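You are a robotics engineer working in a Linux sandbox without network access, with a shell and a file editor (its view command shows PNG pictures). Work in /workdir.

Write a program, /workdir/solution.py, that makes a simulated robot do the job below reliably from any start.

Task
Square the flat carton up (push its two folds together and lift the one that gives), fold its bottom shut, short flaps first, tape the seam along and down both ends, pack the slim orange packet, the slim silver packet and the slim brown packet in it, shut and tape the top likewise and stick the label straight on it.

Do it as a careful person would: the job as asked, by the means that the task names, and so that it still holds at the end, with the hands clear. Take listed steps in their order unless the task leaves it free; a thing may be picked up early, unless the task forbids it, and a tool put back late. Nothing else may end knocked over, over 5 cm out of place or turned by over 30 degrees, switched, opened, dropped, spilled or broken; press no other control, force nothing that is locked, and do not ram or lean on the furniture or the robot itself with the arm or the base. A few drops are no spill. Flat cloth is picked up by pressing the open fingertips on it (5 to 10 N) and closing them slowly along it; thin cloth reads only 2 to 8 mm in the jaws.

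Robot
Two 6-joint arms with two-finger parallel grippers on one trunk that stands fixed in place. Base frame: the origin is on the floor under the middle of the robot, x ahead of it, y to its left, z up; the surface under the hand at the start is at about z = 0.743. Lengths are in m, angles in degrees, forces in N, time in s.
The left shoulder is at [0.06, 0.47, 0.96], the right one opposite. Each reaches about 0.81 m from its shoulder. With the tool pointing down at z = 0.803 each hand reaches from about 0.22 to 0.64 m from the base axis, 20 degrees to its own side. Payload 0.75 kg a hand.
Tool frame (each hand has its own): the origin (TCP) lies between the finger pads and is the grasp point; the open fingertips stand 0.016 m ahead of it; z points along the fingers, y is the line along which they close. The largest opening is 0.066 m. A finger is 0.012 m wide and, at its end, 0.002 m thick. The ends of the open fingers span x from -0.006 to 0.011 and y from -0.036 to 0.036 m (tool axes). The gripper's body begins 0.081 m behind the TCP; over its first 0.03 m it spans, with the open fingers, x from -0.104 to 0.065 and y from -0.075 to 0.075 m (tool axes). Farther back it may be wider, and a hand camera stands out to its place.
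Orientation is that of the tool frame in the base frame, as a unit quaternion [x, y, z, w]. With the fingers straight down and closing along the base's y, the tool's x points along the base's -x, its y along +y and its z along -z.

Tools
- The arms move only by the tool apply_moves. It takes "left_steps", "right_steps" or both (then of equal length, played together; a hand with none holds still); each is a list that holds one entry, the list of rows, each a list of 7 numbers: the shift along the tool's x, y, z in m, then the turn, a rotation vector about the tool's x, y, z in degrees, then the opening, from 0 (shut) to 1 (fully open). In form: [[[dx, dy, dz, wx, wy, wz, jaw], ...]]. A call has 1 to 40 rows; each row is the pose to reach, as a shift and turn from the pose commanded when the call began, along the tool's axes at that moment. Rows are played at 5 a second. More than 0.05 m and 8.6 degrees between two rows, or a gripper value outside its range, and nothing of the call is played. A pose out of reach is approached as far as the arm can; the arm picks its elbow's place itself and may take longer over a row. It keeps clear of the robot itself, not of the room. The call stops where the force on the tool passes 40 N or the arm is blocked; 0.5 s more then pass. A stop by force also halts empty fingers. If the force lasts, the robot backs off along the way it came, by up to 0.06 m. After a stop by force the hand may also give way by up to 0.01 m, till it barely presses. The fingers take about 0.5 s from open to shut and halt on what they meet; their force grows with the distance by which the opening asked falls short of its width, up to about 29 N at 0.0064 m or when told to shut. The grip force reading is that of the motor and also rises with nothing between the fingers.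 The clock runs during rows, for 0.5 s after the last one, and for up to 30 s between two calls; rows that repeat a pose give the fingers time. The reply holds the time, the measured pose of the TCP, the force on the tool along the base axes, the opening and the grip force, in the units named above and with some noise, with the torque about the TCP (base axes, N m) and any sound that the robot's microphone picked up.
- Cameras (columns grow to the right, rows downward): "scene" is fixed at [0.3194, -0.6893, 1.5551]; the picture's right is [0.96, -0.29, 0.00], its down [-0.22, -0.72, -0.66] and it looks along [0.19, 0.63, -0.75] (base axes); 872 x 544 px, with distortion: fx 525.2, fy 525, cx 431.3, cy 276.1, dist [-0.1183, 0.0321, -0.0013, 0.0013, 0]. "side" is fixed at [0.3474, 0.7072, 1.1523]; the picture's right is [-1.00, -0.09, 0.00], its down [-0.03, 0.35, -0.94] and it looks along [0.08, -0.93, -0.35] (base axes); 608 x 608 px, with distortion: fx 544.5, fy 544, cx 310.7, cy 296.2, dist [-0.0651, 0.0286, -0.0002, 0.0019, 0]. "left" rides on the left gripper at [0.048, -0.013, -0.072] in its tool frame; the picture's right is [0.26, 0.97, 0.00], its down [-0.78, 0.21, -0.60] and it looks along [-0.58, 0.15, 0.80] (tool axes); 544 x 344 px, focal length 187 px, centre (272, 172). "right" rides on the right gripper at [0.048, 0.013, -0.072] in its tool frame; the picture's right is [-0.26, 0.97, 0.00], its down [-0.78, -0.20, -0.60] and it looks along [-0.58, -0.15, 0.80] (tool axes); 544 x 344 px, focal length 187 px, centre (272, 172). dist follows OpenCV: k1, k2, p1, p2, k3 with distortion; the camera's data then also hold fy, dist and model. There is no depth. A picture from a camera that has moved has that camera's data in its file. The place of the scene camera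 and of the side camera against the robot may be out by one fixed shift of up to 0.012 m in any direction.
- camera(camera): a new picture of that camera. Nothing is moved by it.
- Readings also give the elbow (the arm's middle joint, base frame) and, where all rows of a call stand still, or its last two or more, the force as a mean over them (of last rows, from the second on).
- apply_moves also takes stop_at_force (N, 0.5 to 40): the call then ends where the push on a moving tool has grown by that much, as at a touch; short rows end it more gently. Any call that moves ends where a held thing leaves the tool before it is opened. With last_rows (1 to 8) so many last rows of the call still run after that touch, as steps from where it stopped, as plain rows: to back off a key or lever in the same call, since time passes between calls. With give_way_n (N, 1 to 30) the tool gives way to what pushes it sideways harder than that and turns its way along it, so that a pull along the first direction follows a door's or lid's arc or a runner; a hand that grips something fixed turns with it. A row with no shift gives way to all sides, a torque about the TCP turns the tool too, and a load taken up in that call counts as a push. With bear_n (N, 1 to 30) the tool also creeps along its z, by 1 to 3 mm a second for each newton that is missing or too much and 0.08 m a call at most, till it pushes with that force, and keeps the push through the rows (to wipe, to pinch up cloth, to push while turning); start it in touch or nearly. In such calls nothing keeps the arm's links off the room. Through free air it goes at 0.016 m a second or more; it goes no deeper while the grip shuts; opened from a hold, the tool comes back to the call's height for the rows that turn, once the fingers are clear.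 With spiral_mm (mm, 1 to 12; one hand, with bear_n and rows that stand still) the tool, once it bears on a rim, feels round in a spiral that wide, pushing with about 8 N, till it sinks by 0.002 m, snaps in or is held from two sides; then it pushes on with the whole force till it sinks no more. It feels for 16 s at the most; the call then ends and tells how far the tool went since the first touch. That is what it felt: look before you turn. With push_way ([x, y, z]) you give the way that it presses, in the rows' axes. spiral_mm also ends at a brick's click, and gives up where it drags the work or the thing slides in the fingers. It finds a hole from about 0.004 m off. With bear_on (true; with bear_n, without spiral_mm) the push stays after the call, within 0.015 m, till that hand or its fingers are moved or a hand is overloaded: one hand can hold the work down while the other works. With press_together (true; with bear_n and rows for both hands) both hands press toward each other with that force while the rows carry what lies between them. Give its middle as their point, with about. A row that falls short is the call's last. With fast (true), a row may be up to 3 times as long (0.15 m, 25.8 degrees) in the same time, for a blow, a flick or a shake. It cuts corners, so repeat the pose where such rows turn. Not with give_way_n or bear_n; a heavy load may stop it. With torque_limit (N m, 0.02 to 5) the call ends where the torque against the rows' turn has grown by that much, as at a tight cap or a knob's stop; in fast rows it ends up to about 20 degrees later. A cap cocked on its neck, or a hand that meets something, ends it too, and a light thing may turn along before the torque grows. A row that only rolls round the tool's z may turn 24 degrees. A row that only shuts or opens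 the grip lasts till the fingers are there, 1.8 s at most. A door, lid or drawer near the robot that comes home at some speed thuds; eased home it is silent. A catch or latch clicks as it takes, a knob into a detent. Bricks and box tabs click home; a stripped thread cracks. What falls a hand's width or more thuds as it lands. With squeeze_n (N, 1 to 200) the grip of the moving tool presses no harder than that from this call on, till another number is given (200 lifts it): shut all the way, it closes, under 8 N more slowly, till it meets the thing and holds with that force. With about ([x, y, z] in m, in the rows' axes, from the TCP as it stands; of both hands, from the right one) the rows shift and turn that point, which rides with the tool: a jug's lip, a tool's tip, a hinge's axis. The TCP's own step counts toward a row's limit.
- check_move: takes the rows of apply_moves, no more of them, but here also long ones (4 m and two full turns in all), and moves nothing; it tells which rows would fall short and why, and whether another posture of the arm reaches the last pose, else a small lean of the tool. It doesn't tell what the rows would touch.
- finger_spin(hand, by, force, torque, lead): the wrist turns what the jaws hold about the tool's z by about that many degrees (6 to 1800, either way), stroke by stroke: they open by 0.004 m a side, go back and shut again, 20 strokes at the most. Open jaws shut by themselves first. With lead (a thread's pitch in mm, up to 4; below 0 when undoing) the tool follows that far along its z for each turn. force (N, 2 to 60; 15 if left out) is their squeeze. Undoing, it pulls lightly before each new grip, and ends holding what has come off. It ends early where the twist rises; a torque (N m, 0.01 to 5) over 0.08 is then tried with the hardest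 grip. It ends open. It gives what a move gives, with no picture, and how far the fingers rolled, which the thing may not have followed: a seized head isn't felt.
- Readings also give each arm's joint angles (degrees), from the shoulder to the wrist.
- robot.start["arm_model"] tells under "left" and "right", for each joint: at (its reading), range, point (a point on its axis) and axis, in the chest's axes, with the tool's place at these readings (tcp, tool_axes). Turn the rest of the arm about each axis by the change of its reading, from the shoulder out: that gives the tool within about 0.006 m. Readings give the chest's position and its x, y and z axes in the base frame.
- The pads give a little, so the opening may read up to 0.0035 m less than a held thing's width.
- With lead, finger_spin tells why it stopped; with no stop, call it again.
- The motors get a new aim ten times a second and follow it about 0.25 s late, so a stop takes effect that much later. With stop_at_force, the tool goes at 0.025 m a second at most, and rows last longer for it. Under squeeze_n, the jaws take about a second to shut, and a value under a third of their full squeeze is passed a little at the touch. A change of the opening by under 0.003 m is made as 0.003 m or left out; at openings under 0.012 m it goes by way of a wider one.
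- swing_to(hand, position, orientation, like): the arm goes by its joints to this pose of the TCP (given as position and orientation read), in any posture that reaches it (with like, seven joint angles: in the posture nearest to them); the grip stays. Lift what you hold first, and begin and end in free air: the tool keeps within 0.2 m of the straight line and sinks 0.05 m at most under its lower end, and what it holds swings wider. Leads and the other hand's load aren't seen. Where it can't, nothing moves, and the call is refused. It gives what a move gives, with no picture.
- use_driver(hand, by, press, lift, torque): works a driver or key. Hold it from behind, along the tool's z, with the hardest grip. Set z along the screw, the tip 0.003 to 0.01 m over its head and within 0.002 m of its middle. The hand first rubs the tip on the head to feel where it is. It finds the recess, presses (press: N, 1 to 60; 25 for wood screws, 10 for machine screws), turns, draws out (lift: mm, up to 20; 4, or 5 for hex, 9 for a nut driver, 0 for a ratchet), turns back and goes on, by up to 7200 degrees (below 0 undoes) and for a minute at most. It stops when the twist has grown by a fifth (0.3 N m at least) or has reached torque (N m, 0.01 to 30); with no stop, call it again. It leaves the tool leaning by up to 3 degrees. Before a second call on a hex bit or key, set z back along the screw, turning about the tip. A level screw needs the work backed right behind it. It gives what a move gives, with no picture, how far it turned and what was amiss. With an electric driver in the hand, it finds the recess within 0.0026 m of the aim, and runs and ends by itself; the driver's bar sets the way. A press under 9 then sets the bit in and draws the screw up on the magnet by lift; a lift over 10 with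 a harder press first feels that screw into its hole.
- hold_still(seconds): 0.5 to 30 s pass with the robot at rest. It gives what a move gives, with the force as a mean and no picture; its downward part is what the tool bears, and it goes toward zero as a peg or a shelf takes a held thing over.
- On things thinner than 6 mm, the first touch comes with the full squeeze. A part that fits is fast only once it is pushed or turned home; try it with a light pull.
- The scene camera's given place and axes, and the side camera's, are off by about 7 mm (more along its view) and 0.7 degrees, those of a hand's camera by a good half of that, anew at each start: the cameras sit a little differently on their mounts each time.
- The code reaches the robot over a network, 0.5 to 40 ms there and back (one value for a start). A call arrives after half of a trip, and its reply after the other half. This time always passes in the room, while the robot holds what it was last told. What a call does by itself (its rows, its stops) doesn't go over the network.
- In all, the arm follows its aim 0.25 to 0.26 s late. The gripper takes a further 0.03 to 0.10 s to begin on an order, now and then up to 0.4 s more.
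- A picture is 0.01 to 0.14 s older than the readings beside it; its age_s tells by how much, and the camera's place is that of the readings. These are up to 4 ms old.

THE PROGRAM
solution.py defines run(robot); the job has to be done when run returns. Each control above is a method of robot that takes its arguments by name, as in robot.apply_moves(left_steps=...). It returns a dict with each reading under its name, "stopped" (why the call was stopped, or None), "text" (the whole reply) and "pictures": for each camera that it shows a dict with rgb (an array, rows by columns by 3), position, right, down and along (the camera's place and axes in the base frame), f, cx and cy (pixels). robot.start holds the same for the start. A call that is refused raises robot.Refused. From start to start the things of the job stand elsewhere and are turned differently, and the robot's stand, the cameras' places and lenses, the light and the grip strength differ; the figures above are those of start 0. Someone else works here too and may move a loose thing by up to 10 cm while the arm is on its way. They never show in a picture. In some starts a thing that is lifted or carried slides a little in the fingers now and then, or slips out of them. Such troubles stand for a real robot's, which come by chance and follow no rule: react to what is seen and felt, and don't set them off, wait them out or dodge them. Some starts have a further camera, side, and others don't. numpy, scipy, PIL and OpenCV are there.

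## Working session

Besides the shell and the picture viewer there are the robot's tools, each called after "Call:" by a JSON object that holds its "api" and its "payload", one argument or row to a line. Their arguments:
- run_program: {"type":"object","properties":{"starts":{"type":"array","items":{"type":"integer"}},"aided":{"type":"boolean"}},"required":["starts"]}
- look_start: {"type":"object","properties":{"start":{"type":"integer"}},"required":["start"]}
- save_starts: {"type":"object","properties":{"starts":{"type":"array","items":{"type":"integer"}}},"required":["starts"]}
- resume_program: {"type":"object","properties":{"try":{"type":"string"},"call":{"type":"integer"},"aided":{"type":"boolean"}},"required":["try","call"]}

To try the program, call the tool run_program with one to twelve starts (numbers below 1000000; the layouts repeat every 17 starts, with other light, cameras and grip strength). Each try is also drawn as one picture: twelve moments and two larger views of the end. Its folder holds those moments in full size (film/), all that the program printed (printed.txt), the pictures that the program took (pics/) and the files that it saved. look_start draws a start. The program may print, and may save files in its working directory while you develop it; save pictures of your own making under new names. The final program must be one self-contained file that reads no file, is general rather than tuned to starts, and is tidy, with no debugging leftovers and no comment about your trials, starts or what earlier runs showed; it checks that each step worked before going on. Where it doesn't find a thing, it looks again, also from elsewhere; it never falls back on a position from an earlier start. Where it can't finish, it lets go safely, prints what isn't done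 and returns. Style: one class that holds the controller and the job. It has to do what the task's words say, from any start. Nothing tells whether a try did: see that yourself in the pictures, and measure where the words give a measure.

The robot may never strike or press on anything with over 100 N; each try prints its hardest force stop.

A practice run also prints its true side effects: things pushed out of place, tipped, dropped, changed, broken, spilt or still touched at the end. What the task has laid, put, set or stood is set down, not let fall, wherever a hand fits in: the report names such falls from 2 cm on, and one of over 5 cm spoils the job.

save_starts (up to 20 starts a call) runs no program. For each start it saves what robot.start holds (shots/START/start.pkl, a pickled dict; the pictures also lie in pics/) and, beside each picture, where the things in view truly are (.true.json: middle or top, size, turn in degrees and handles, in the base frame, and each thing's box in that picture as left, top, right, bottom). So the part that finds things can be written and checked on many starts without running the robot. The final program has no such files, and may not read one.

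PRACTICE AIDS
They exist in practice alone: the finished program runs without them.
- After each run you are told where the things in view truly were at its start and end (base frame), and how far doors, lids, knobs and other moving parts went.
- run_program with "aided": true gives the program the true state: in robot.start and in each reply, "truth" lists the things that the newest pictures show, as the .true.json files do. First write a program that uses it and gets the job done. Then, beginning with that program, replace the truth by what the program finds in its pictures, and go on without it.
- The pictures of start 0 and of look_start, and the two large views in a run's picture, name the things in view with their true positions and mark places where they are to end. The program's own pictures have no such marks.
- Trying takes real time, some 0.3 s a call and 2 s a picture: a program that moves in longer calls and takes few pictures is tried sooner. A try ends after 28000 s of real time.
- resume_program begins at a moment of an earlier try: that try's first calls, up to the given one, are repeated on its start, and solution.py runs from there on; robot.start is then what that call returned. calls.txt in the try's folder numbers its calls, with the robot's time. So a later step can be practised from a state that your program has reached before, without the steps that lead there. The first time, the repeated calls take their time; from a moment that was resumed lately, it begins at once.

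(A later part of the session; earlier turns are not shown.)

```bash
cd /workdir; sed -n 365,810p dev/sol.py
```

```text
        self.packet = None      # where the packet lies that is being packed
        self.label = None       # where the label lies on its feeder

    # ------------------------------------------------------------ moving

    def call(self, control, **arguments):
        reply = self.reading if self.room else getattr(self.robot, control)(**arguments)
        if "left_position" in reply:
            self.reading = reply
        return reply

    def joints(self, hand):
        return np.delete(self.reading[hand + "_joint angles"], 2)

    def width(self, hand):
        return self.reading[hand + "_gripper_width"]

    def tool(self, hand):
        """Where a tool truly is."""
        return self.goal(hand) if self.room else tool_pose(hand, self.joints(hand) + self.zero_error[hand])

    def tip(self, hand, finger=0):
        return at(self.tool(hand), FINGERTIP + finger * OPENING / 2 * Y)

    def goal(self, hand):
        return tool_pose(hand, self.target[hand])

    def lag(self):
        """How far the two hands together are held back from their goals."""
        return sum(gap(self.tool(hand), self.goal(hand))[0] for hand in HANDS)

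    def take_over(self):
        """Go on from where the arms stand, as at the start and after a stop."""
        for hand in HANDS:
            self.ordered[hand] = pose(self.reading[hand + "_position"],
                                      Rotation.from_quat(self.reading[hand + "_orientation"]).as_matrix())
        self.relax()

    def relax(self):
        """Drop the goals and pushes, and take the present postures for the goals."""
        for hand in HANDS:
            self.target[hand] = self.joints(hand) + self.zero_error[hand]
            self.trend[hand], self.trim[hand] = np.zeros(6), np.zeros(6)
            self.push[hand], self.pushing[hand] = np.zeros(3), np.zeros(3)

    def anchor(self):
        """Tell the robot the hands' poses outright, so that the rows count from poses that are known."""
        for hand in HANDS:
            tool = self.order(hand, self.target[hand])
            self.call("swing_to", hand=hand, position=tool[:3, 3].tolist(), like=self.reading[hand + "_joint angles"],
                      orientation=Rotation.from_matrix(tool[:3, :3]).as_quat().tolist())
            self.ordered[hand] = tool

    def room_at(self, hand, joints):
        """How far an arm is from its limits and from obstacles: ample from 1 on, none under 0."""
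        read, body = joints - self.zero_error[hand], at(tool_pose(hand, joints), HAND_BODY)
        return min(*(np.minimum(read - JOINT_MIN, JOINT_MAX - read) / JOINT_SPARE),
                   *((np.abs(at(inverse(frame), body)) - half).max(axis=1).min() / 0.015
                     for frame, half in self.obstacles.values()))

    def solve(self, hand, tool):
        joints = arm_joints(hand, tool)
        if self.room and joints is None:
            self.room[hand] = -99
            return self.target[hand]
        self.require(joints is not None and self.room_at(hand, joints) > -0.3, f"the {hand} hand can't reach there")
        return joints

    def require(self, condition, trouble):
        if not (condition or self.room):
            raise RuntimeError(trouble)

    def rehearse(self, step, options, *arguments):
        """Go through a step in thought with each option; gives the best for each hand, and the room they leave."""
        rooms = {hand: [] for hand in HANDS}
        for option in options:
            twin = copy.copy(self)
            vars(twin).update({name: copy.copy(value) for name, value in vars(self).items() if name != "robot"})
            twin.room = dict.fromkeys(HANDS, 1.0)
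            step.__func__(twin, *arguments, dict.fromkeys(HANDS, option))
            for hand in HANDS:
                rooms[hand].append(round(twin.room[hand], 1))
            if all(max(room) >= 1 for room in rooms.values()):
                break
        return {hand: options[np.argmax(rooms[hand])] for hand in HANDS}, min(map(max, rooms.values()))

    def perform(self, step, options, *arguments):
        choice, room = self.rehearse(step, options, *arguments)
        self.require(room > -0.25, "the work is out of reach")
        step(*arguments, choice)

    def order(self, hand, joints):
        """The pose to command so that an arm comes to these joints despite sag, friction and its push."""
        self.trend[hand] = np.clip(self.trend[hand] + (joints - self.target[hand]) / 0.15, -1, 1)
        self.target[hand] = joints
        missing = self.push[hand] - self.pushing[hand]
        self.pushing[hand] = self.pushing[hand] + unit(missing) * min(2.5, np.linalg.norm(missing))
        tool, points, axes = arm_chain(hand, joints)
        levers = [points[2] - points[1], points[3] - points[2], 0.2 * tool[:3, 2], -0.1 * tool[:3, 0]]
        sag = np.sum(SAG_PER_LEVER * (axes @ np.cross(levers, -Z).T), axis=1)
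        give = YIELD_PER_NM * (np.cross(axes, tool[:3, 3] - points) @ self.pushing[hand])
        lead = FRICTION_LAG * self.trend[hand] + self.trim[hand] + give - sag
        return tool_pose(hand, np.clip(joints - self.zero_error[hand] + lead, JOINT_MIN, JOINT_MAX))

    def play(self, paths, **options):
        """Run equally long lists of joint angles, one row for each."""
        if self.room:
            for hand, path in paths.items():
                stride = np.abs(np.diff([self.target[hand], *path], axis=0)).max()
                self.room[hand] = min(self.room[hand], (45 - stride) / 25, *(self.room_at(hand, q) for q in path))
                self.target[hand] = path[-1]
            return
        rows = [{hand: self.ordered[hand] for hand in paths}]
        for joints in zip(*paths.values()):
            last, new = rows[-1], {hand: self.order(hand, q) for hand, q in zip(paths, joints)}
            parts = int(np.max([np.divide(gap(last[hand], new[hand]), (0.048, 8.4)) for hand in paths])) + 1
            rows += [{hand: blend(last[hand], new[hand], (k + 1) / parts) for hand in paths} for k in range(parts)]
        for first in range(1, len(rows), 40):
            batch, steps = rows[first:first + 40], {}
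            for hand in paths:
                relative = [inverse(self.ordered[hand]) @ row[hand] for row in batch]
                steps[hand + "_steps"] = [[np.r_[step[:3, 3], rotation_vector(step), self.jaw[hand]].tolist()
                                           for step in relative]]
            reply = self.call("apply_moves", **steps, **options)
            trouble = reply["stopped"] or "a pose was out of reach" * ("out of reach" in reply["text"])
            if trouble:
                self.take_over()
                if "left the tool" in trouble:
                    self.jaw["right" if "right hand" in trouble else "left"] = 1.0
                raise RuntimeError(trouble)
            self.ordered.update(batch[-1])

    def move(self, speed=0.1, about=np.zeros(3), wary=False, **tools):
        """Take the hands together along straight lines through a pose, or equally many poses, each.

        A wary move is given up at a touch.
        """
        ways = {hand: [self.goal(hand), *np.reshape(poses, (-1, 4, 4))] @ pose(about) for hand, poses in tools.items()}
        paths = {hand: [] for hand in tools}
        for k in range(1, len(next(iter(ways.values())))):
            rows = int(np.max([np.divide(gap(way[k - 1], way[k]), (0.2 * speed, 6)) for way in ways.values()])) + 1
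            for hand, way in ways.items():
                paths[hand] += [self.solve(hand, blend(way[k - 1], way[k], (row + 1) / rows) @ pose(-about))
                                for row in range(rows)]
        self.play(paths, **({"stop_at_force": 13} if wary else {}))

    def travel(self, speed=0.2, **tools):
        """Move through free air: the tool point goes straight while the wrist joints turn evenly."""
        ends = {hand: self.solve(hand, tool) for hand, tool in tools.items()}
        rows = 1 + int(max(max(gap(self.goal(hand), tools[hand])[0] / (0.2 * speed),
                               np.abs(ends[hand] - self.target[hand]).max() / 6.5) for hand in tools))
        paths = {}
        for hand in tools:
            self.trim[hand] = np.zeros(6)
            paths[hand] = np.linspace(self.target[hand], ends[hand], rows + 1)[1:]
            places = np.linspace(self.goal(hand)[:3, 3], tools[hand][:3, 3], rows + 1)[1:]
            for joints, place in zip(paths[hand], places):
                for _ in range(4):
                    tool, points, axes = arm_chain(hand, joints)
                    slope = np.cross(axes[:3], tool[:3, 3] - points[:3])
                    joints[:3] += np.degrees(np.linalg.solve(slope @ slope.T + 1e-3 * np.eye(3),
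                                                             slope @ (place - tool[:3, 3])))
        self.play(paths)

    def press(self, **forces):
        """Let the hands push with these forces where they stand."""
        self.push.update(forces)
        rows = 1 + int(max(np.linalg.norm(force - self.pushing[hand]) for hand, force in forces.items()) / 2.5)
        self.play({hand: [self.target[hand]] * rows for hand in forces})

    def settle(self, *hands):
        """Trim away what the readings show to be left between free hands and their goals."""
        for _ in range(3):
            off = [hand for hand in hands if gap(self.tool(hand), self.goal(hand))[0] > 0.0012]
            for hand in off:
                error = self.target[hand] - self.joints(hand) - self.zero_error[hand]
                self.trim[hand] = self.trim[hand] + np.clip(np.where(np.abs(error) > 0.06, 0.8 * error, 0), -1, 1)
                self.trend[hand] = np.where(np.abs(error) > 0.1, np.sign(error), self.trend[hand])
            if off:
                self.play({hand: [self.target[hand]] for hand in off})

    def grip(self, hand, opening, squeeze=200):
        self.jaw[hand] = min(opening / OPENING, 1.0)
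        self.play({hand: [self.target[hand]] * 2}, squeeze_n=squeeze)

    def wait(self, seconds):
        self.call("hold_still", seconds=seconds)

    def rise(self, height, hands=HANDS):
        """Stop pushing and take the hands up to a height over the table, drawing them in if need be."""
        tools = {}
        for hand in hands:
            self.push[hand] = np.zeros(3)
            raised = shift(z=max(0.0, self.table + height - self.goal(hand)[2, 3])) @ self.goal(hand)
            inward = unit((SHOULDER[hand] - raised[:3, 3]) * (1, 1, 0))
            options = [pose(inward * draw) @ raised for draw in (0, 0.03, 0.06, 0.1)]
            options += [pose(option[:3, 3], aim(-Z - 0.4 * inward, inward)) for option in options]
            joints = [arm_joints(hand, tool) for tool in options]
            tools[hand] = options[np.argmax([-99 if q is None else min(self.room_at(hand, q), 0.5) for q in joints])]
        self.travel(speed=0.15, **tools)

    def stand_by(self, point, height, hands=HANDS):
        """Put the open hands to both sides of a point, at a height over the table, looking at it."""
        tools = {}
        for hand in hands:
            self.jaw[hand] = 1.0
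            place = np.array([0.36, np.clip(point[1], -0.12, 0.1) + 0.26 * SIDE[hand], self.table + height])
            tools[hand] = pose(place, aim(point - place, -Z) @ turn(Y, 10))
        self.travel(**tools)

    def lift(self, hand, *tools):
        """Lift what a hand holds through some poses, and remember the way back."""
        self.way_back[hand] = [shift(z=0.001) @ self.goal(hand)]
        for tool in tools:
            self.move(**{hand: tool})
            self.way_back[hand].insert(0, tool)

    def let_go(self, hand):
        self.press(**{hand: 0 * Z})
        self.grip(hand, self.width(hand) + 0.03)
        self.way_back.pop(hand, None)
        self.move(**{hand: shift(z=0.04) @ self.goal(hand) @ shift(z=-0.02)})
        self.rise(0.18, [hand])

    def set_down(self, hand):
        """Put what a hand has lifted back where it was taken from."""
        self.travel(**{hand: self.way_back[hand][0]})
        self.move(**{hand: self.way_back[hand]})
        self.let_go(hand)

    def recover(self):
        """After a mishap: let go, draw back, and put back what the hands carry."""
        self.obstacles.pop("box", None)
        self.way_back = {hand: way for hand, way in self.way_back.items()
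                         if self.jaw[hand] == 0 and self.width(hand) > 0.012}
        self.relax()
        self.press(left=0 * Z, right=0 * Z)
        if "right" not in self.way_back:
            self.grip("right", self.width("right") + 0.015)
        self.rise(0.27)
        self.stand_by(np.array([0.42, 0, self.table]), 0.33, [hand for hand in HANDS if hand not in self.way_back])
        self.anchor()
        for hand in list(self.way_back):
            self.set_down(hand)

    # ------------------------------------------------------------ seeing

    def look(self, *names):
        return [self.digest(name, self.call("camera", camera=name)["pictures"][name]) for name in names]

    def look_from(self, hand, place, point):
        """Take a hand to a place, in the posture that suits it best, for a picture of a point."""
        def ease(tool):
            joints = arm_joints(hand, tool)
            return -99 if joints is None else (min(self.room_at(hand, joints), 1)
                                               - np.abs(joints - self.target[hand]).max() / 400)

        self.jaw[hand] = 1.0
        self.travel(**{hand: max((pose(place, aim(point - place, (1, 2, 0)) @ turn(Z, roll) @ turn(Y, 5))
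                                  for roll in range(0, 360, 20)), key=ease)})
        self.wait(0.5)
        return self.look(hand)

    def view_table(self, hand):
        """Pictures of a hand's own part of the table."""
        aside, views = (0, 0.07, -0.05)[self.tries % 3] * SIDE[hand], []
        for x, y, ahead in LOOKOUTS[hand]:
            place = np.array([x, y + aside, self.table + 0.3])
            views += self.look_from(hand, place, (x + ahead, y - 0.03, self.table))
        return views + self.look("scene")

    def eye(self, view):
        """The true pose of the camera that took a picture."""
        name, stated = view["name"], view["stated"]
        if name in HANDS:
            stated = tool_pose(name, view["joints"] + self.zero_error[name]) @ view["on_tool"]
        return stated @ nudge(self.mount_error[name])

    def digest(self, name, picture):
        """Turn a picture into a view: lens, place, smoothed colours, tints, and where the robot is in it."""
        rgb = cv2.GaussianBlur(picture["rgb"].astype(np.float32), (0, 0), 0.7)
        axes = Rotation.from_matrix(np.stack([picture[key] for key in ("right", "down", "along")], axis=1))
        view = {"name": name, "rgb": rgb, "stated": pose(picture["position"], axes.as_matrix()),
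                "focus": np.array([picture["f"], picture.get("fy", picture["f"])]),
                "centre": np.array([picture["cx"], picture["cy"]]),
                "dist": np.array(picture.get("dist", np.zeros(5)), float),
                "tint": -np.diff(np.log(rgb + 8), axis=2) - self.cast[name]}
        if name in HANDS:
            view["joints"] = self.joints(name)
            view["on_tool"] = inverse(tool_pose(name, view["joints"])) @ view["stated"]
        rows, columns = rgb.shape[:2]
        grid = (np.mgrid[2:columns:4, 2:rows:4].T - view["centre"]) / view["focus"]
        straight = cv2.undistortPoints(grid.reshape(-1, 1, 2), np.eye(3), view["dist"]).reshape(grid.shape)
        rays = unit(np.dstack([straight, np.ones(grid.shape[:2])]))
        balls = np.vstack([arm_balls(hand, self.joints(hand) + self.zero_error[hand], self.width(hand))
                           for hand in HANDS])
        centres = at(inverse(self.eye(view)), balls[:, :3])
        covered = (rays @ centres.T > np.sqrt(np.abs(np.sum(centres**2, axis=1) - balls[:, 3]**2))).any(axis=2)
        grey = (np.abs(view["tint"]).max(axis=2) < 0.2) & (rgb[..., 1] < 115)
        view["robot"] = grey & (cv2.resize(covered.astype(np.uint8), (columns, rows)) > 0)
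        ground = project(view, self.eye(view), TABLE_TOP[None])
        tints, lights = sample(view["tint"], ground).sum(axis=2), sample(rgb, ground)[..., 0]
        bare = (np.abs(tints) < 0.06) & (lights > 90)
        view["table tint"], view["table light"] = np.median([0, *tints[bare]]), np.median([150, *lights[bare]])
        return view

    def balance(self, views, flat):
        """Learn a camera's colour cast from the flat carton in its pictures, and take it out of them."""
        middle = at(flat, [block(np.linspace(-0.09, 0.26, 12), np.linspace(-0.1, 0.1, 8), (0.01,))])
        tints = np.vstack([sample(view["tint"], project(view, self.eye(view), middle))[0] for view in views])
        cast = np.median([BOARD_TINT, *tints[tints.sum(axis=1) > 0.22]], axis=0) - BOARD_TINT
        self.cast[views[0]["name"]] += cast
        for view in views:
            view["tint"] -= cast

    def overlook(self, corners, views, colour):
        """Take a known body out of the search for a colour."""
        for view in views:
            pixels = project(view, self.eye(view), corners)
            if np.abs(pixels).max() < 5000:
                cv2.fillConvexPoly(colour_map(view, colour), cv2.convexHull(pixels.astype(np.int32)), -0.4)

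    def search(self, shape, frame, views, xs, ys, yaws, margin=0.012):
        """Try a shape at level shifts and turns from a frame; give the best place and its score, up to 1."""
        shifts = block(xs, ys, (0,))
        best = (-1.0, frame)
        for yaw in yaws:
            turned = pose(frame[:3, 3], turn(Z, yaw) @ frame)
            scores = np.mean([likeness(view, self.eye(view), shape, turned, shifts, margin) for view in views], axis=0)
            if scores.max() > best[0]:
                best = (scores.max(), pose(shifts[scores.argmax()]) @ turned)
        return best[1], best[0]

    def pinpoint(self, shape, frame, views, reach, yaws):
        """Search for a small thing within reach of a frame and fit it to its edges."""
        shifts = np.arange(-reach, reach, 0.006)
        frame, score = self.search(shape, frame, views, shifts, shifts, yaws, 0.006)
        return self.fit(shape, frame, views, ON_THE_LEVEL, (0.01, 0.005, 0.003))[0], score

    def fit(self, shape, frame, views, spread, reaches=(0.02, 0.01, 0.005)):
        """Refine a shape's pose on its edges; spread is its doubt in mm and degrees along its own axes.

        Gives the pose and the number of edge points that agree with it.
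        """
        eyes, change, spread = [self.eye(view) for view in views], np.zeros(6), np.array(spread, float)
        for reach in reaches:
            matches = [edge_matches(view, eye, shape, frame @ nudge(change * spread), reach)
                       for view, eye in zip(views, eyes)]

            def residuals(trial):
                moved = frame @ nudge(trial * spread)
                return np.hstack([misfit(view, eye, moved, match) for view, eye, match in zip(views, eyes, matches)]
                                 + [trial / 2] * 16)

            change = least_squares(residuals, change, loss="cauchy", f_scale=200 * reach, max_nfev=15).x
        return frame @ nudge(change * spread), int(np.sum(np.abs(residuals(change)[:-96]) < 2))

    def adjust(self, flat, views):
        """Fit the errors of the arms and cameras, and the flat carton's pose, to pictures of that carton."""
        moved = np.zeros(6)
        unknowns = [(moved, (30, 30, 30, 0, 0, 10))]
        unknowns += [(self.zero_error[hand], (1.5, 1, 1, 4, 3, 4)) for hand in HANDS]
        unknowns += [(error, (4, 4, 6, 0.4, 0.4, 0.4) if name in HANDS else (9, 9, 12, 0.7, 0.7, 0.7))
                     for name, error in self.mount_error.items()]
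        ends = np.cumsum([len(spread) for _, spread in unknowns])

        def residuals(trial):
            for (values, spread), part in zip(unknowns, np.split(trial, ends[:-1])):
                values[:] = part * spread
            return np.hstack([misfit(view, self.eye(view), flat @ nudge(moved), match)
                              for view, match in zip(views, matches)] + [trial / 4] * 36)

        solution = np.zeros(ends[-1])
        for reach in (0.06, 0.04, 0.02, 0.01, 0.004):
            matches = [edge_matches(view, self.eye(view), FLAT_FLAPS, flat @ nudge(moved), reach) for view in views]
            solution = least_squares(residuals, solution, loss="cauchy", f_scale=150 * reach, max_nfev=12).x
            left_over = np.abs(residuals(solution)[:-36 * ends[-1]])
        return flat @ nudge(moved), np.mean(left_over < 1)

    # ------------------------------------------------------------ the flat carton

    def survey_poses(self, hand, middle):
        """Ten unlike postures from which a hand's camera sees a point of the table."""
        options = []
        for *offset, roll in itertools.product((-0.17, -0.07, 0.03), (-0.1, 0.04, 0.18, 0.3), (0.17, 0.29),
                                               range(0, 360, 30)):
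            offset = np.multiply(offset, (1, SIDE[hand], 1))
            tool = pose(middle + offset, aim(-offset, X) @ turn(Z, roll) @ turn(Y, 10))
            joints = arm_joints(hand, tool)
            if joints is not None and tool[0, 3] > 0.26 and tool[1, 3] * SIDE[hand] > -0.15 \
                    and np.all(np.abs(joints - (30, 10, 100, 0, 65, 0)) < (60, 55, 55, 125, 45, 140)) \
                    and self.room_at(hand, joints) > 0.5:
                options.append(joints)
        chosen, weights = [self.target[hand]], (2, 2, 2, 1, 2, 0.7)
        for _ in range(10):
            chosen.append(max(options, key=lambda q: np.linalg.norm((q - chosen) * weights, axis=1).min()))
        route = [chosen.pop(0)]
        while chosen:
            route.append(chosen.pop(np.abs(route[-1] - chosen).max(axis=1).argmin()))
        return [tool_pose(hand, joints) for joints in route[1:]]

    def park(self, y):
        self.jaw = {hand: 1.0 for hand in HANDS}
        self.travel(**{hand: pose((0.26, y * SIDE[hand], 1.0), aim(-Z, -X)) for hand in HANDS})

    def sight_flat(self):
        """The flat carton's rough frame, and the fixed cameras' views of it with the arms drawn in and spread."""
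        def sighting(cast):
            return self.search(FLAT_SHEET, pose((0.43, 0, 0.74), turn(Z, -85)),
                               [{**view, "tint": view["tint"] + cast} for view in views["scene"]],
                               np.arange(-0.2, 0.2, 0.012), np.arange(-0.35, 0.35, 0.012), range(-50, 51, 5))

        views = {name: [] for name in self.fixed_cameras}
        for y in (0.18, 0.67):
            self.park(y)
            for name in views:
                views[name] += self.look(name)
        flat, score = max(map(sighting, (0, -0.07, 0.07)), key=lambda found: found[1])
        self.require(score > 0.3, "the flat carton isn't in sight")
        for name in views:
            self.balance(views[name], flat)
        return self.fit(FLAT_FLAPS, flat, views["scene"], ON_THE_LEVEL)[0], sum(views.values(), [])

    def survey(self):
        """Look at the flat carton from many postures, to learn its place and the robot's own errors."""
        before, views = self.sight_flat()
        self.anchor()
        self.table = before[2, 3]
        for hand in HANDS:
            round_trip = []
            for tool in self.survey_poses(hand, at(before, 0.085 * X)):
                self.travel(**{hand: tool})
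                self.wait(0.5)
                round_trip += self.look(hand)
            self.balance(round_trip, before)
            views += round_trip
            self.park(0.4)
        after, more = self.sight_flat()
        self.flat, agreement = self.adjust(before, views + more)
        self.table = self.flat[2, 3]
        x, y = np.clip(at(self.flat, 0.085 * X)[:2], (0.41, -0.17), (0.425, -0.08))
        self.spot = pose((x, -0.095, self.table), turn(Z, -27))
        self.clearing = pose((x, y - 0.01, self.table), turn(Z, -4))
        self.require(gap(before, after)[0] < 0.008 and agreement > 0.7, "the pictures of the carton disagree")

    def find_lying(self, skews):
```

```bash
cd /workdir; sed -n 810,1260p dev/sol.py
```

```text
    def find_lying(self, skews):
        """Find the lying carton again, and which of these angles its walls have; gives how far it moved."""
        if self.room:
            return 0.0
        views, known = self.look(*HANDS, "scene"), self.flat
        tries = [(*self.search(lying_tube(skew), known, views, NEARBY, NEARBY, range(-24, 25, 6)), skew)
                 for skew in skews]
        frame, score, skew = max(tries, key=lambda found: found[1])
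        self.require(score > 0.15, "the carton isn't in sight")
        if skew < 10:
            self.flat, self.skew = self.fit(FLAT_FLAPS, frame, views, ON_THE_LEVEL)[0], skew
        else:
            tries = [(*self.fit(lying_tube(near), frame, views, ON_THE_LEVEL), near)
                     for near in range(skew - 9, skew + 10, 3)]
            self.flat, _, self.skew = max(tries, key=lambda found: found[1])
        return gap(known, self.flat)[0]

    def check_lying(self):
        self.rise(0.2)
        self.stand_by(at(self.flat, (0.06, 0, 0.03)), 0.25)
        self.find_lying([2, 20, 35, 50, 65, 80, 95])
        return self.skew

    def fold_tip(self, x, z, lean, back, finger=0):
        """A fingertip in the lying carton's cross-section; the hand leans along x, and back to the robot."""
        return tip_at(self.flat, (x, -0.025, z), turn(X, back) @ aim((-sin(lean), 0, -cos(lean)), -Y), finger)

    def centre_flat(self, leans):
        """Press both hands' fingertips on the flat carton and slide it to where both can work on it."""
        middle = pose((0.43, np.clip(self.flat[1, 3], -0.17, 0.04), self.table), turn(Z, -88))
        y = np.clip(0.43 - self.flat[0, 3], -0.08, 0.08)

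        def hands(shares, z):
            tools = {hand: [] for hand in HANDS}
            for share, (hand, x) in itertools.product(shares, (("left", -0.07), ("right", 0.2))):
                point = at(blend(self.flat, middle, share), (x, y, z))
                ahead, lean = unit((point - SHOULDER[hand]) * (1, 1, 0)), np.interp(share, (0, 1), (leans[hand], 20))
                tools[hand].append(tip_at(np.eye(4), point, aim(sin(lean) * ahead - cos(lean) * Z, -ahead)))
            return tools

        self.jaw = {hand: 0.0 for hand in HANDS}
        self.travel(**{hand: tools[0] for hand, tools in hands([0], 0.09).items()})
        self.require(self.find_lying([2]) < 0.03, "the carton was moved")
        self.move(**hands([0], 0.008))
        self.press(left=-6 * Z, right=-6 * Z)
        self.move(speed=0.06, **hands(np.linspace(0, 1, 12), 0.008))
        self.press(left=0 * Z, right=0 * Z)
        self.flat = middle

    def clear_fold(self, back):
        """Nudge away a packet that lies so near the left fold that the leaning hand would bear on it."""
        first, *way = (self.fold_tip(x, z, -5, back["left"]) for x, z in
                       ((-0.11, 0.09), (-0.11, 0.012), (-0.162, 0.012), (-0.15, 0.012), (-0.14, 0.09)))
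        self.jaw["left"] = 0.0
        self.travel(left=first)
        self.move(speed=0.05, left=way)

    def open_up(self, back):
        """Push the two folds together and lift the one that gives."""
        height = (0.008, 0.007, 0.0095, 0.006)[self.tries % 4]

        def hands(out, *angles, up=0.0):
            return {"left": [self.fold_tip(-0.121 - out, 0.0015 + up, -30, back["left"])] * len(angles),
                    "right": [self.fold_tip(0.121 + out + 0.17 * cos(angle),
                                            height + up - angle / 10000 + 0.17 * sin(angle),
                                            max(18 - angle / 4, 10), back["right"], -1) for angle in angles]}

        def squeeze(newtons):
            return {"left": newtons * (self.flat[:3, 0] - 0.15 * Z), "right": -newtons * self.flat[:3, 0]}

        def span():
            return np.linalg.norm(self.tip("right", -1) - self.tip("left"))

        self.jaw = {"left": 0.0, "right": 1.0}
        self.travel(**{hand: tools[0] for hand, tools in hands(0.01, 0, up=0.085).items()})
        self.require(self.find_lying([2]) < 0.012, "the carton was moved")
        self.move(**hands(0.01, 0))
        self.move(**hands(0.001, 0))
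        self.settle(*HANDS)
        self.press(**squeeze(15))
        flat_span, self.push = span(), squeeze(20)
        self.move(speed=0.02, **hands(0, 3, 6, 9))
        self.push = squeeze(8)
        self.move(speed=0.04, **hands(0, 15, 20, 25, 30))
        self.push = squeeze(4)
        if 0.006 < flat_span - span() < 0.022:
            self.move(speed=0.06, **hands(0, *range(35, 81, 5)))
            self.wait(3)
            self.push = squeeze(1)
            self.move(speed=0.06, **hands(0, 70, 60, 50, 40, 30))
        else:
            self.move(speed=0.06, **hands(0, 20, 10, 3))
        self.push = squeeze(0)
        self.move(**{hand: pose(0.03 * Z - 0.015 * SIDE[hand] * self.flat[:3, 0]) @ self.goal(hand) for hand in HANDS})

    def square_up(self, back):
        """Bend the walls well past square and hold them there, so that they spring back to square."""
        slide, along = 0.05, self.flat[:3, 0]

        def left(x, z, lean=30):
            return self.fold_tip(x - 0.122, z, -lean, back["left"])

        def hook(x, angle):
            return self.fold_tip(x + 0.123 + 0.156 * cos(angle), 0.003 + 0.156 * sin(angle), 22, back["right"], -1)

        def top(angle):
            return self.fold_tip(slide + 0.06 + 0.173 * cos(angle), 0.003 + 0.173 * sin(angle), 13, back["right"], 1)

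        start = min(self.skew - 8, 75)
        self.jaw = {"left": 0.0, "right": 1.0}
        self.travel(left=left(-0.02, 0.1), right=shift(z=0.06) @ hook(0.03, start))
        self.require(self.find_lying([self.skew]) < 0.015, "the carton was moved")
        self.move(left=left(-0.008, 0.002), right=hook(0.018, start))
        self.push = {"left": 3 * along, "right": -3 * along}
        shares = np.linspace(0, 1, 8)
        self.move(speed=0.06, left=[left(slide * share, 0.002, 30 + 5 * share) for share in shares],
                  right=[hook(slide * share, start + (84 - start) * share) for share in shares])
        self.move(right=top(84))
        self.press(left=0 * Z, right=-4 * along - 12 * Z)
        self.travel(left=left(slide - 0.03, 0.08, 35))
        self.stand_by(self.flat[:3, 3] + 0.08 * Y, 0.22, ["left"])
        self.move(speed=0.06, right=[top(angle) for angle in range(90, 136, 5)])
        self.wait(9)
        self.push["right"] = -4 * Z
        self.move(speed=0.06, right=[top(angle) for angle in range(130, 84, -5)])
        self.push["right"] = 0 * Z
        self.move(speed=0.06, right=pose(0.05 * along + 0.04 * Z) @ self.goal("right"))

    # ------------------------------------------------------------ moving the box

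    def search_box(self, frame, flaps_up, views, reach, yaw):
        shape, shifts = standing_box(frame[2, 3] - self.table, flaps_up), np.arange(-reach, reach, 0.01)
        frame, score = self.search(shape, frame, views, shifts, shifts, range(-yaw, yaw + 1, 6))
        return self.fit(shape, frame, views, ON_THE_LEVEL)[0], score

    def find_box(self):
        """Find the standing carton again; gives how far it moved."""
        if self.room:
            return 0.0
        known, doubt = self.box, (0.25, 78) if self.tries else (0.13, 30)
        frame, score = self.search_box(known, self.flaps_up, self.look(*HANDS, "scene"), *doubt)
        self.require(score > 0.1, "the box isn't in sight")
        self.box = frame
        return gap(known, frame)[0]

    def stands(self):
        """Step back and see whether the carton stands on end or lies."""
        self.rise(0.33)
        self.stand_by(self.spot[:3, 3] + 0.1 * Z, 0.33)
        views = self.look(*HANDS, "scene")
        self.box, standing = self.search_box(self.spot @ shift(z=RIM), 4, views, 0.2, 84)
        self.flat, lying = self.search(lying_tube(self.skew), self.flat, views, NEARBY, NEARBY, range(-60, 61, 6))
        return standing > lying

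    def bottom_up(self):
        """Step back and see whether the box shows its taped bottom or its open top."""
        self.view_box()
        top = pose((*self.box[:2, 3], self.table + RIM + HINGE), self.box)
        taped = self.tape_marks(top, self.look(*HANDS, "scene"), 0.3).mean() > 0.5
        self.box[2, 3], self.flaps_up = (self.table + RIM, 0) if taped else (self.table + TAPED, 4)
        return taped

    def view_box(self, hands=HANDS):
        """Step back and find the box."""
        height = self.box[2, 3] - self.table + RIM + 0.05
        self.rise(height, hands)
        self.stand_by(self.box[:3, 3], height, hands)
        self.find_box()

    def ready_box(self):
        """Have the box where both hands can work on it."""
        self.view_box()
        cramped = "reach" in self.trouble
        off = np.greater(gap(self.box, self.to_spot(self.box)[-1]), (0.008, 2.5) if cramped else (0.018, 5))
        if off.any() and (self.flaps_up or cramped):
            self.perform(self.place_box, FLAP_GRIPS)
            self.view_box()

    def turn_over(self, grips):
        """Press the box between the open hands, slide it to the clearing and set it down on its taped bottom.

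        A grip is a hand's tilt last and first, and its spin on the wall. The fingertips carry only when nearly level.
        """
        frames = [self.box] + [self.clearing @ shift(z=height) @ turn(Y, -angle) for height, angle in
                               ((RIM, 0), (RIM + 0.07, 0), (RIM + 0.07, 90), (0.15, 180), (0.075, 180), (0.05, 180))]

        def clamp(stages, out, up=0.0):
            tools = {hand: [] for hand in HANDS}
            for stage, (hand, (last, first, spin)) in itertools.product(stages, grips.items()):
                leg = min(int(stage), len(frames) - 2)
                frame = shift(z=up) @ blend(frames[leg], frames[leg + 1], stage - leg)
                tilt = np.interp(stage, range(len(frames)), (first, 10, 0, 0, 0, -last, -last - 12))
                axes = turn(Y, spin) @ aim((0, -SIDE[hand] * cos(tilt), -sin(tilt)), Z)
                tools[hand].append(tip_at(frame, SIDE[hand] * (HALF_WIDTH + out) * Y, axes))
            return tools

        self.jaw = {hand: 1.0 for hand in HANDS}
        self.travel(**{hand: tools[0] for hand, tools in clamp([0], 0.05, 0.07).items()})
        self.require(self.find_box() < 0.018, "the box was moved")
        self.move(**clamp([0], 0.02))
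        self.move(speed=0.05, **clamp([0], 0))
        for stage, frame in enumerate(frames):
            self.push = {hand: -SIDE[hand] * 13 * frame[:3, 1] + Z for hand in HANDS}
            self.move(**clamp(np.linspace(stage - 1, stage, 9) if stage else [0] * 7, 0))
            span = np.linalg.norm(self.tip("left") - self.tip("right"))
            self.require(span > 2 * HALF_WIDTH - 0.015, "the box slipped from the hands")
        self.press(left=0 * Z, right=0 * Z)
        self.box, self.flaps_up = self.clearing @ shift(z=TAPED), 4
        self.move(**clamp([len(frames) - 1], 0.03, 0.01))

    def lead_by_flap(self, frames, find, grip):
        """Pinch a long flap with the right hand, lead the carton through some frames and let it go.

        That is the right flap while they stand, and the left one once they have been folded and sprung back.
        """
        lean, spin, along = grip["right"]
        side, angle, self.jaw["right"], release = (-1, 0, 0.7, 0.045) if self.flaps_up else (1, 52, 0.4, 0.012)
        flap = shift(along, side * (HALF_WIDTH - 0.0015), HINGE) @ turn(X, angle) @ shift(z=RIM - HINGE - 0.012)

        def pinch(frame, out):
            return frame @ flap @ shift(z=out) @ aim((sin(lean), 0, -cos(lean)), X) @ turn(Z, spin)

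        self.travel(right=shift(z=0.04) @ pinch(frames[0], 0.04))
        self.require(find() < 0.015, "the carton was moved")
        self.move(right=[pinch(frames[0], 0.04), pinch(frames[0], 0)])
        self.grip("right", 0, 20)
        self.move(right=[pinch(frame, 0) for frame in frames])
        self.box = frames[-1]
        self.grip("right", release)
        self.move(right=pinch(self.box, 0.06))

    def to_spot(self, frame):
        there = pose((*self.spot[:2, 3], frame[2, 3]), self.spot)
        return [frame, *(shift(z=0.002) @ blend(frame, there, share) for share in np.linspace(0, 1, 16)), there]

    def stand_up(self, grip):
        """Tip the lying carton onto its far end and slide it round to the work spot, bottom up."""
        lying = self.flat @ pose((HALF_WIDTH * cos(self.skew), 0, HALF_WIDTH), aim(-Y, -X))
        standing = pose((self.spot[0, 3], min(lying[1, 3], -0.12), self.table + RIM), turn(Z, 40))
        frames = [blend(lying, standing, share) for share in np.linspace(0, 1, 15)]
        for frame in frames:
            frame[2, 3] = self.table + np.abs(frame[2, :3]) @ (HALF_LENGTH, HALF_WIDTH, RIM) + 0.008
        frames[:2] = [lying @ shift(0, -HALF_WIDTH, RIM) @ turn(X, 10) @ shift(0, HALF_WIDTH, -RIM)]
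        self.lead_by_flap(frames + self.to_spot(standing), lambda: self.find_lying([self.skew]), grip)

    def place_box(self, grip):
        self.lead_by_flap(self.to_spot(self.box), self.find_box, grip)

    # ------------------------------------------------------------ the flaps

    def top(self):
        """The frame of the seam's middle."""
        return self.box @ shift(z=HINGE)

    def short_tip(self, hand, angle, extra, up=0.0, off=0.002):
        """Shut fingertips on a short flap: the left hand has the near one, the right hand the far one.

        They push off centre, the way that squares the carton up.
        """
        end, stages = -SIDE[hand], (0, 45, 90, 120, 150)
        radii, leans, rolls = {"left": ((0.072, 0.063, 0.052, 0.045, 0.045), (30, 26, 18, 12, 5), (-15,) * 5),
                               "right": ((0.066, 0.059, 0.051, 0.045, 0.045), (-5, -5, 15, 18, 18),
                                         (30, 22, 19, 19, 19))}[hand]
        radius, lean, roll = (np.interp(angle, stages, values) for values in (radii, leans, rolls))
        if hand == "right":
            off += np.interp(angle, (0, 30 + extra), (0.011 + extra / 2000, 0.001))
            lean += 300 * up
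        point = (end * (0.122 - radius * sin(angle) + off * cos(angle)),
                 end * np.interp(angle, (10, 70), (0.02, 0.013)), radius * cos(angle) + off * sin(angle) - 0.004 + up)
        return tip_at(self.top(), point, turn(X, roll) @ turn(Y, -lean - extra) @ aim(-Z, -end * Y))

    def fold_short_flaps(self, leans):
        """Bend both short flaps deep into the box and hold them, so that they spring back to level."""
        def bend(start, end, newtons):
            self.push = {hand: newtons * self.box[:3, :3] @ (SIDE[hand] * cos(end), 0, -sin(end)) for hand in HANDS}
            self.move(speed=0.08, **{hand: [self.short_tip(hand, angle, extra) for angle in np.linspace(start, end, 5)]
                                     for hand in HANDS})

        extra = leans["right"]
        self.jaw = {hand: 0.0 for hand in HANDS}
        self.travel(**{hand: self.short_tip(hand, 0, extra, 0.05, 0.018) for hand in HANDS})
        self.require(self.find_box() < 0.015, "the box was moved")
        self.move(**{hand: self.short_tip(hand, 0, extra, off=0.016) for hand in HANDS})
        for angle in range(0, 150, 30):
            bend(angle, angle + 30, 4)
            self.require(self.lag() < 0.06, "the short flaps catch on the long ones")
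        self.wait(10)
        bend(150, 110, 1)
        bend(110, 70, 0)
        self.move(**{hand: self.short_tip(hand, 45, extra, 0.075) for hand in HANDS})
        self.flaps_up = 2

    def seam_tip(self, hand, y, z, roll, lean, finger=0):
        axes = turn(X, -SIDE[hand] * roll) @ aim((sin(lean), 0, -cos(lean)), -X)
        return tip_at(self.top(), (-0.04, SIDE[hand] * y, z), axes, finger)

    def spread_long_flaps(self):
        """Bend the long flaps outward a little, out of the short ones' way."""
        def hands(*points):
            return {hand: [self.seam_tip(hand, y, z, 22, 15) for y, z in points] for hand in HANDS}

        self.jaw = {hand: 0.0 for hand in HANDS}
        self.travel(**{hand: tools[0] for hand, tools in hands((0.06, 0.115)).items()})
        self.require(self.find_box() < 0.015, "the box was moved")
        self.move(**hands((0.06, 0.1), (0.06, 0.068), (0.105, 0.062)))
        self.wait(2)
        self.move(**hands((0.065, 0.068), (0.065, 0.115)))

    def fold_long_flaps(self, extra):
        """Fold both long flaps down; the left hand then opens over the seam and holds the two."""
        rolls, leans = {"left": (40, 15), "right": (50, 45)}, {"left": 35, "right": extra["right"]}

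        def tool(hand, angle, radius=None, off=0.003):
            radius = radius or np.interp(angle, (45, 90), (0.068, 0.055))
            return self.seam_tip(hand, 0.087 - radius * sin(angle) + off * cos(angle),
                                 radius * cos(angle) + off * sin(angle), np.interp(angle, (0, 90), rolls[hand]),
                                 leans[hand])

        self.jaw = {hand: 0.0 for hand in HANDS}
        self.travel(**{hand: tool(hand, 0, 0.12, 0.05) for hand in HANDS})
        self.require(self.find_box() < 0.025, "the box was moved")
        self.move(**{hand: tool(hand, 0, off=0.02) for hand in HANDS})
        for end in range(15, 91, 15):
            self.push = {hand: -4 * self.box[:3, :3] @ (0, SIDE[hand] * cos(end), sin(end)) for hand in HANDS}
            self.move(speed=0.08, **{hand: [tool(hand, angle) for angle in range(end - 15, end + 1, 5)]
                                     for hand in HANDS})
            self.require(self.lag() < 0.05, "the long flaps catch on the short ones")
        self.move(speed=0.04, left=self.seam_tip("left", 0.04, 0.003, 12, 35))
        self.jaw["left"] = 1.0
        self.move(speed=0.06, left=self.seam_tip("left", 0.035, 0.003, 12, 35, 1))
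        self.push["left"] = -10 * Z
        self.move(left=[self.seam_tip("left", 0.035, 0.003, roll, 35, 1) for roll in (9, 6, 3, 0, 0)])
        self.push["right"] = 0 * Z
        self.move(right=self.seam_tip("right", 0.15, 0.06, 45, leans["right"]))
        self.flaps_up = 0

    # ------------------------------------------------------------ the tape

    def find_gun(self, views, reach, yaws, shapes):
        """Find the tape gun on the table, within reach of where it is thought to be; gives how far off that was."""
        known, shifts = self.gun, np.arange(-reach, reach, 0.01)
        frame, score, self.gun_shape = max(((*self.search(shape[:2], known, views, shifts, shifts, yaws, 0.01), shape)
                                            for shape in shapes), key=lambda found: found[1])
        frame, support = self.fit(self.gun_shape, frame, views, ON_THE_LEVEL, (0.01, 0.005, 0.003))
        self.require(score > 0.06 and support > 22, "the tape gun isn't in sight")
        self.lay_gun(frame)
        return gap(known, frame)[0]

    def lay_gun(self, frame):
        self.gun = frame
        self.obstacles["tape roll"] = (frame @ shift(0.094, 0.027), np.array([0.05, 0.05, 0.035]))

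    def measure_hold(self, droop=0.025):
        """See how the gun hangs in the fingers; its roller may hang lower than it should by so much."""
        if self.room:
            return
        self.require(self.width("right") > 0.012, "the tape gun slipped from the fingers")
        views, gun = self.look(*HANDS, "scene"), self.tool("right") @ inverse(self.hold)
        gun, support = max((self.fit(GUN, gun @ turn(Y, sag), views, (10, 1, 6, 2, 12, 3), (0.012, 0.006, 0.003))
                            for sag in (0, -8, 8, -18)), key=lambda found: found[1])
        self.hold = inverse(gun) @ self.tool("right")
        self.require(support > 20 and at(inverse(self.hold), ROLLER)[0] > 0.133 - droop, "the tape gun hangs amiss")

    @staticmethod
    def gun_hold(x, roll, lean, spin):
        """The tool in the gun's frame, at a point of its handle."""
        return shift(x) @ turn(X, roll) @ aim((sin(lean), 0, -cos(lean)), cos(spin) * X)

    def grasp_gun(self, x, roll, lean, spin):
        self.hold, self.jaw["right"] = self.gun_hold(x, roll, lean, spin), 0.8
        looking = self.gun_hold(x, roll, lean if spin else max(lean, 25), spin)
        self.travel(right=shift(z=0.14) @ self.gun @ looking @ shift(z=-0.04))
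        self.require(self.room or self.find_gun(self.look("right", "scene"), 0.12, range(-30, 31, 6),
                                                [self.gun_shape]) < 0.025, "the tape gun was moved")
        self.move(right=[shift(z=0.04) @ self.gun @ self.hold, self.gun @ self.hold])
        self.settle("right")
        self.grip("right", 0)
        self.require(0.015 < self.width("right") < 0.035, "the fingers missed the gun's handle")
        del self.obstacles["tape roll"]
        if self.gun_home is None:
            self.gun_home = self.gun

    def slide_gun(self, goal, grip):
        """Take the gun by its handle and slide it over the table."""
        x, roll, lean, spin = grip["right"]
        self.grasp_gun(x, roll, lean, spin)
        self.move(speed=0.08, right=[blend(self.gun, goal, share) @ self.gun_hold(x, roll * (1 - share), lean, spin)
                                     for share in np.linspace(0, 1, 9)])
        self.lay_gun(goal)
        self.let_go("right")

    def turn_gun_over(self, grip):
        """Lift the gun by its handle's end till it hangs, and lay it down on its other face, nose first."""
        x, roll, lean, spin = grip["right"]
        self.grasp_gun(x, roll, lean, spin)
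        place = self.gun_ready[:3, 3] + 0.31 * Z
        self.move(right=[shift(z=0.05) @ self.goal("right"), pose(place, self.gun) @ self.gun_hold(0, 0, 0, spin)])
        self.travel(right=pose(place, self.gun_ready) @ self.gun_hold(0, 0, 0, spin + 180))
        arc = [(0.18, 0.29), *((0.2 - 0.31 * sin(angle), 0.275 * cos(angle) - 0.023) for angle in range(10, 86, 15))]
        self.move(speed=0.08, right=[shift(z=z) @ self.gun_ready @ self.gun_hold(x, 0, 35, spin + 180) for x, z in arc])
        self.let_go("right")

    def nudge_gun(self, lean):
        """With the fingertips on its roll, draw a lying gun toward free room, or tip a standing one that way."""
        body = at(self.gun, self.gun_shape[-1][0])
        start = np.append(body[:, :2].mean(axis=0), body[:, 2].max() + 0.003)
        way, force, self.jaw["right"] = (at(self.gun_ready, (0.06, 0, 0)) - start) * (1, 1, 0), 10, 0.6
        if start[2] > self.table + 0.08:
            side = self.gun[:3, 1] * np.sign(self.gun[:3, 1] @ way - 0.06)
            start, way, force, self.jaw["right"] = start + 0.005 * side - 0.003 * Z, 0.09 * side - 0.015 * Z, 6, 0.0
        ahead = unit((start - SHOULDER["right"]) * (1, 1, 0))
        first, last = (tip_at(pose(point), 0 * Z, aim(sin(angle) * ahead - cos(angle) * Z, -ahead))
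                       for point, angle in ((start, lean["right"]), (start + way, 10 + lean["right"] / 3)))
        self.travel(right=shift(z=0.1) @ first)
        self.move(speed=0.06, right=first)
        self.press(right=-force * Z)
        self.move(speed=0.06, about=FINGERTIP, right=last)
        self.rise(0.25, ["right"])

    def bring_gun(self, goal):
        """Look for the gun and see to it that it lies at a goal, the right way up; in stages, if need be."""
        for _ in range(5):
            self.gun = pose((0.52, -0.38, self.table + GUN_HEIGHT))
            self.find_gun(self.view_table("right"), 0.35, range(0, 360, 6), [GUN, GUN_UPSIDE_DOWN, *GUN_ON_EDGE])
            plans = []
            if self.gun_shape is GUN:
                if np.all(np.less(gap(self.gun, goal), (0.02, 10))):
                    return
                plans.append((self.slide_gun, GUN_GRIPS, goal))
            if self.gun_shape is GUN_UPSIDE_DOWN:
                plans.append((self.turn_gun_over, [grip for grip in GUN_GRIPS if grip[0] < 0]))
            if plans and np.any(np.greater(gap(self.gun, self.gun_ready), (0.05, 25))):
                halfway = pose(self.gun_ready[:3, 3], blend(self.gun, self.gun_ready, 0.5))
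                plans.append((self.slide_gun, GUN_GRIPS, halfway))
            rooms = [min(self.rehearse(*plan)[1], 0.5) for plan in plans]
            best = np.argmax([*rooms, -0.15])
            self.perform(*[*plans, (self.nudge_gun, (10, 20, 30, 40, 50))][best])
            if self.gun_shape is GUN and best == 0:
                return
        raise RuntimeError("the tape gun won't come to its place")

    def take_gun(self):
        """Lift the gun level: the hand leans so far that the handle's end lies against it."""
        self.grasp_gun(0, 0, 35, 0)
        self.hold, self.push["right"] = self.gun_hold(0, 0, GUN_SAG, 0), 3 * Z
        self.lift("right", *(shift(z=height) @ self.gun @ self.hold for height in (0.03, 0.28)))
        self.measure_hold()

    def gun_at(self, x, z, pitch):
        """The tool pose that has the gun's roller at a point in the seam's plane."""
        return self.top() @ pose((x, 0, z), aim(-Y, (cos(pitch), 0, -sin(pitch)))) @ pose(-ROLLER) @ self.hold
```

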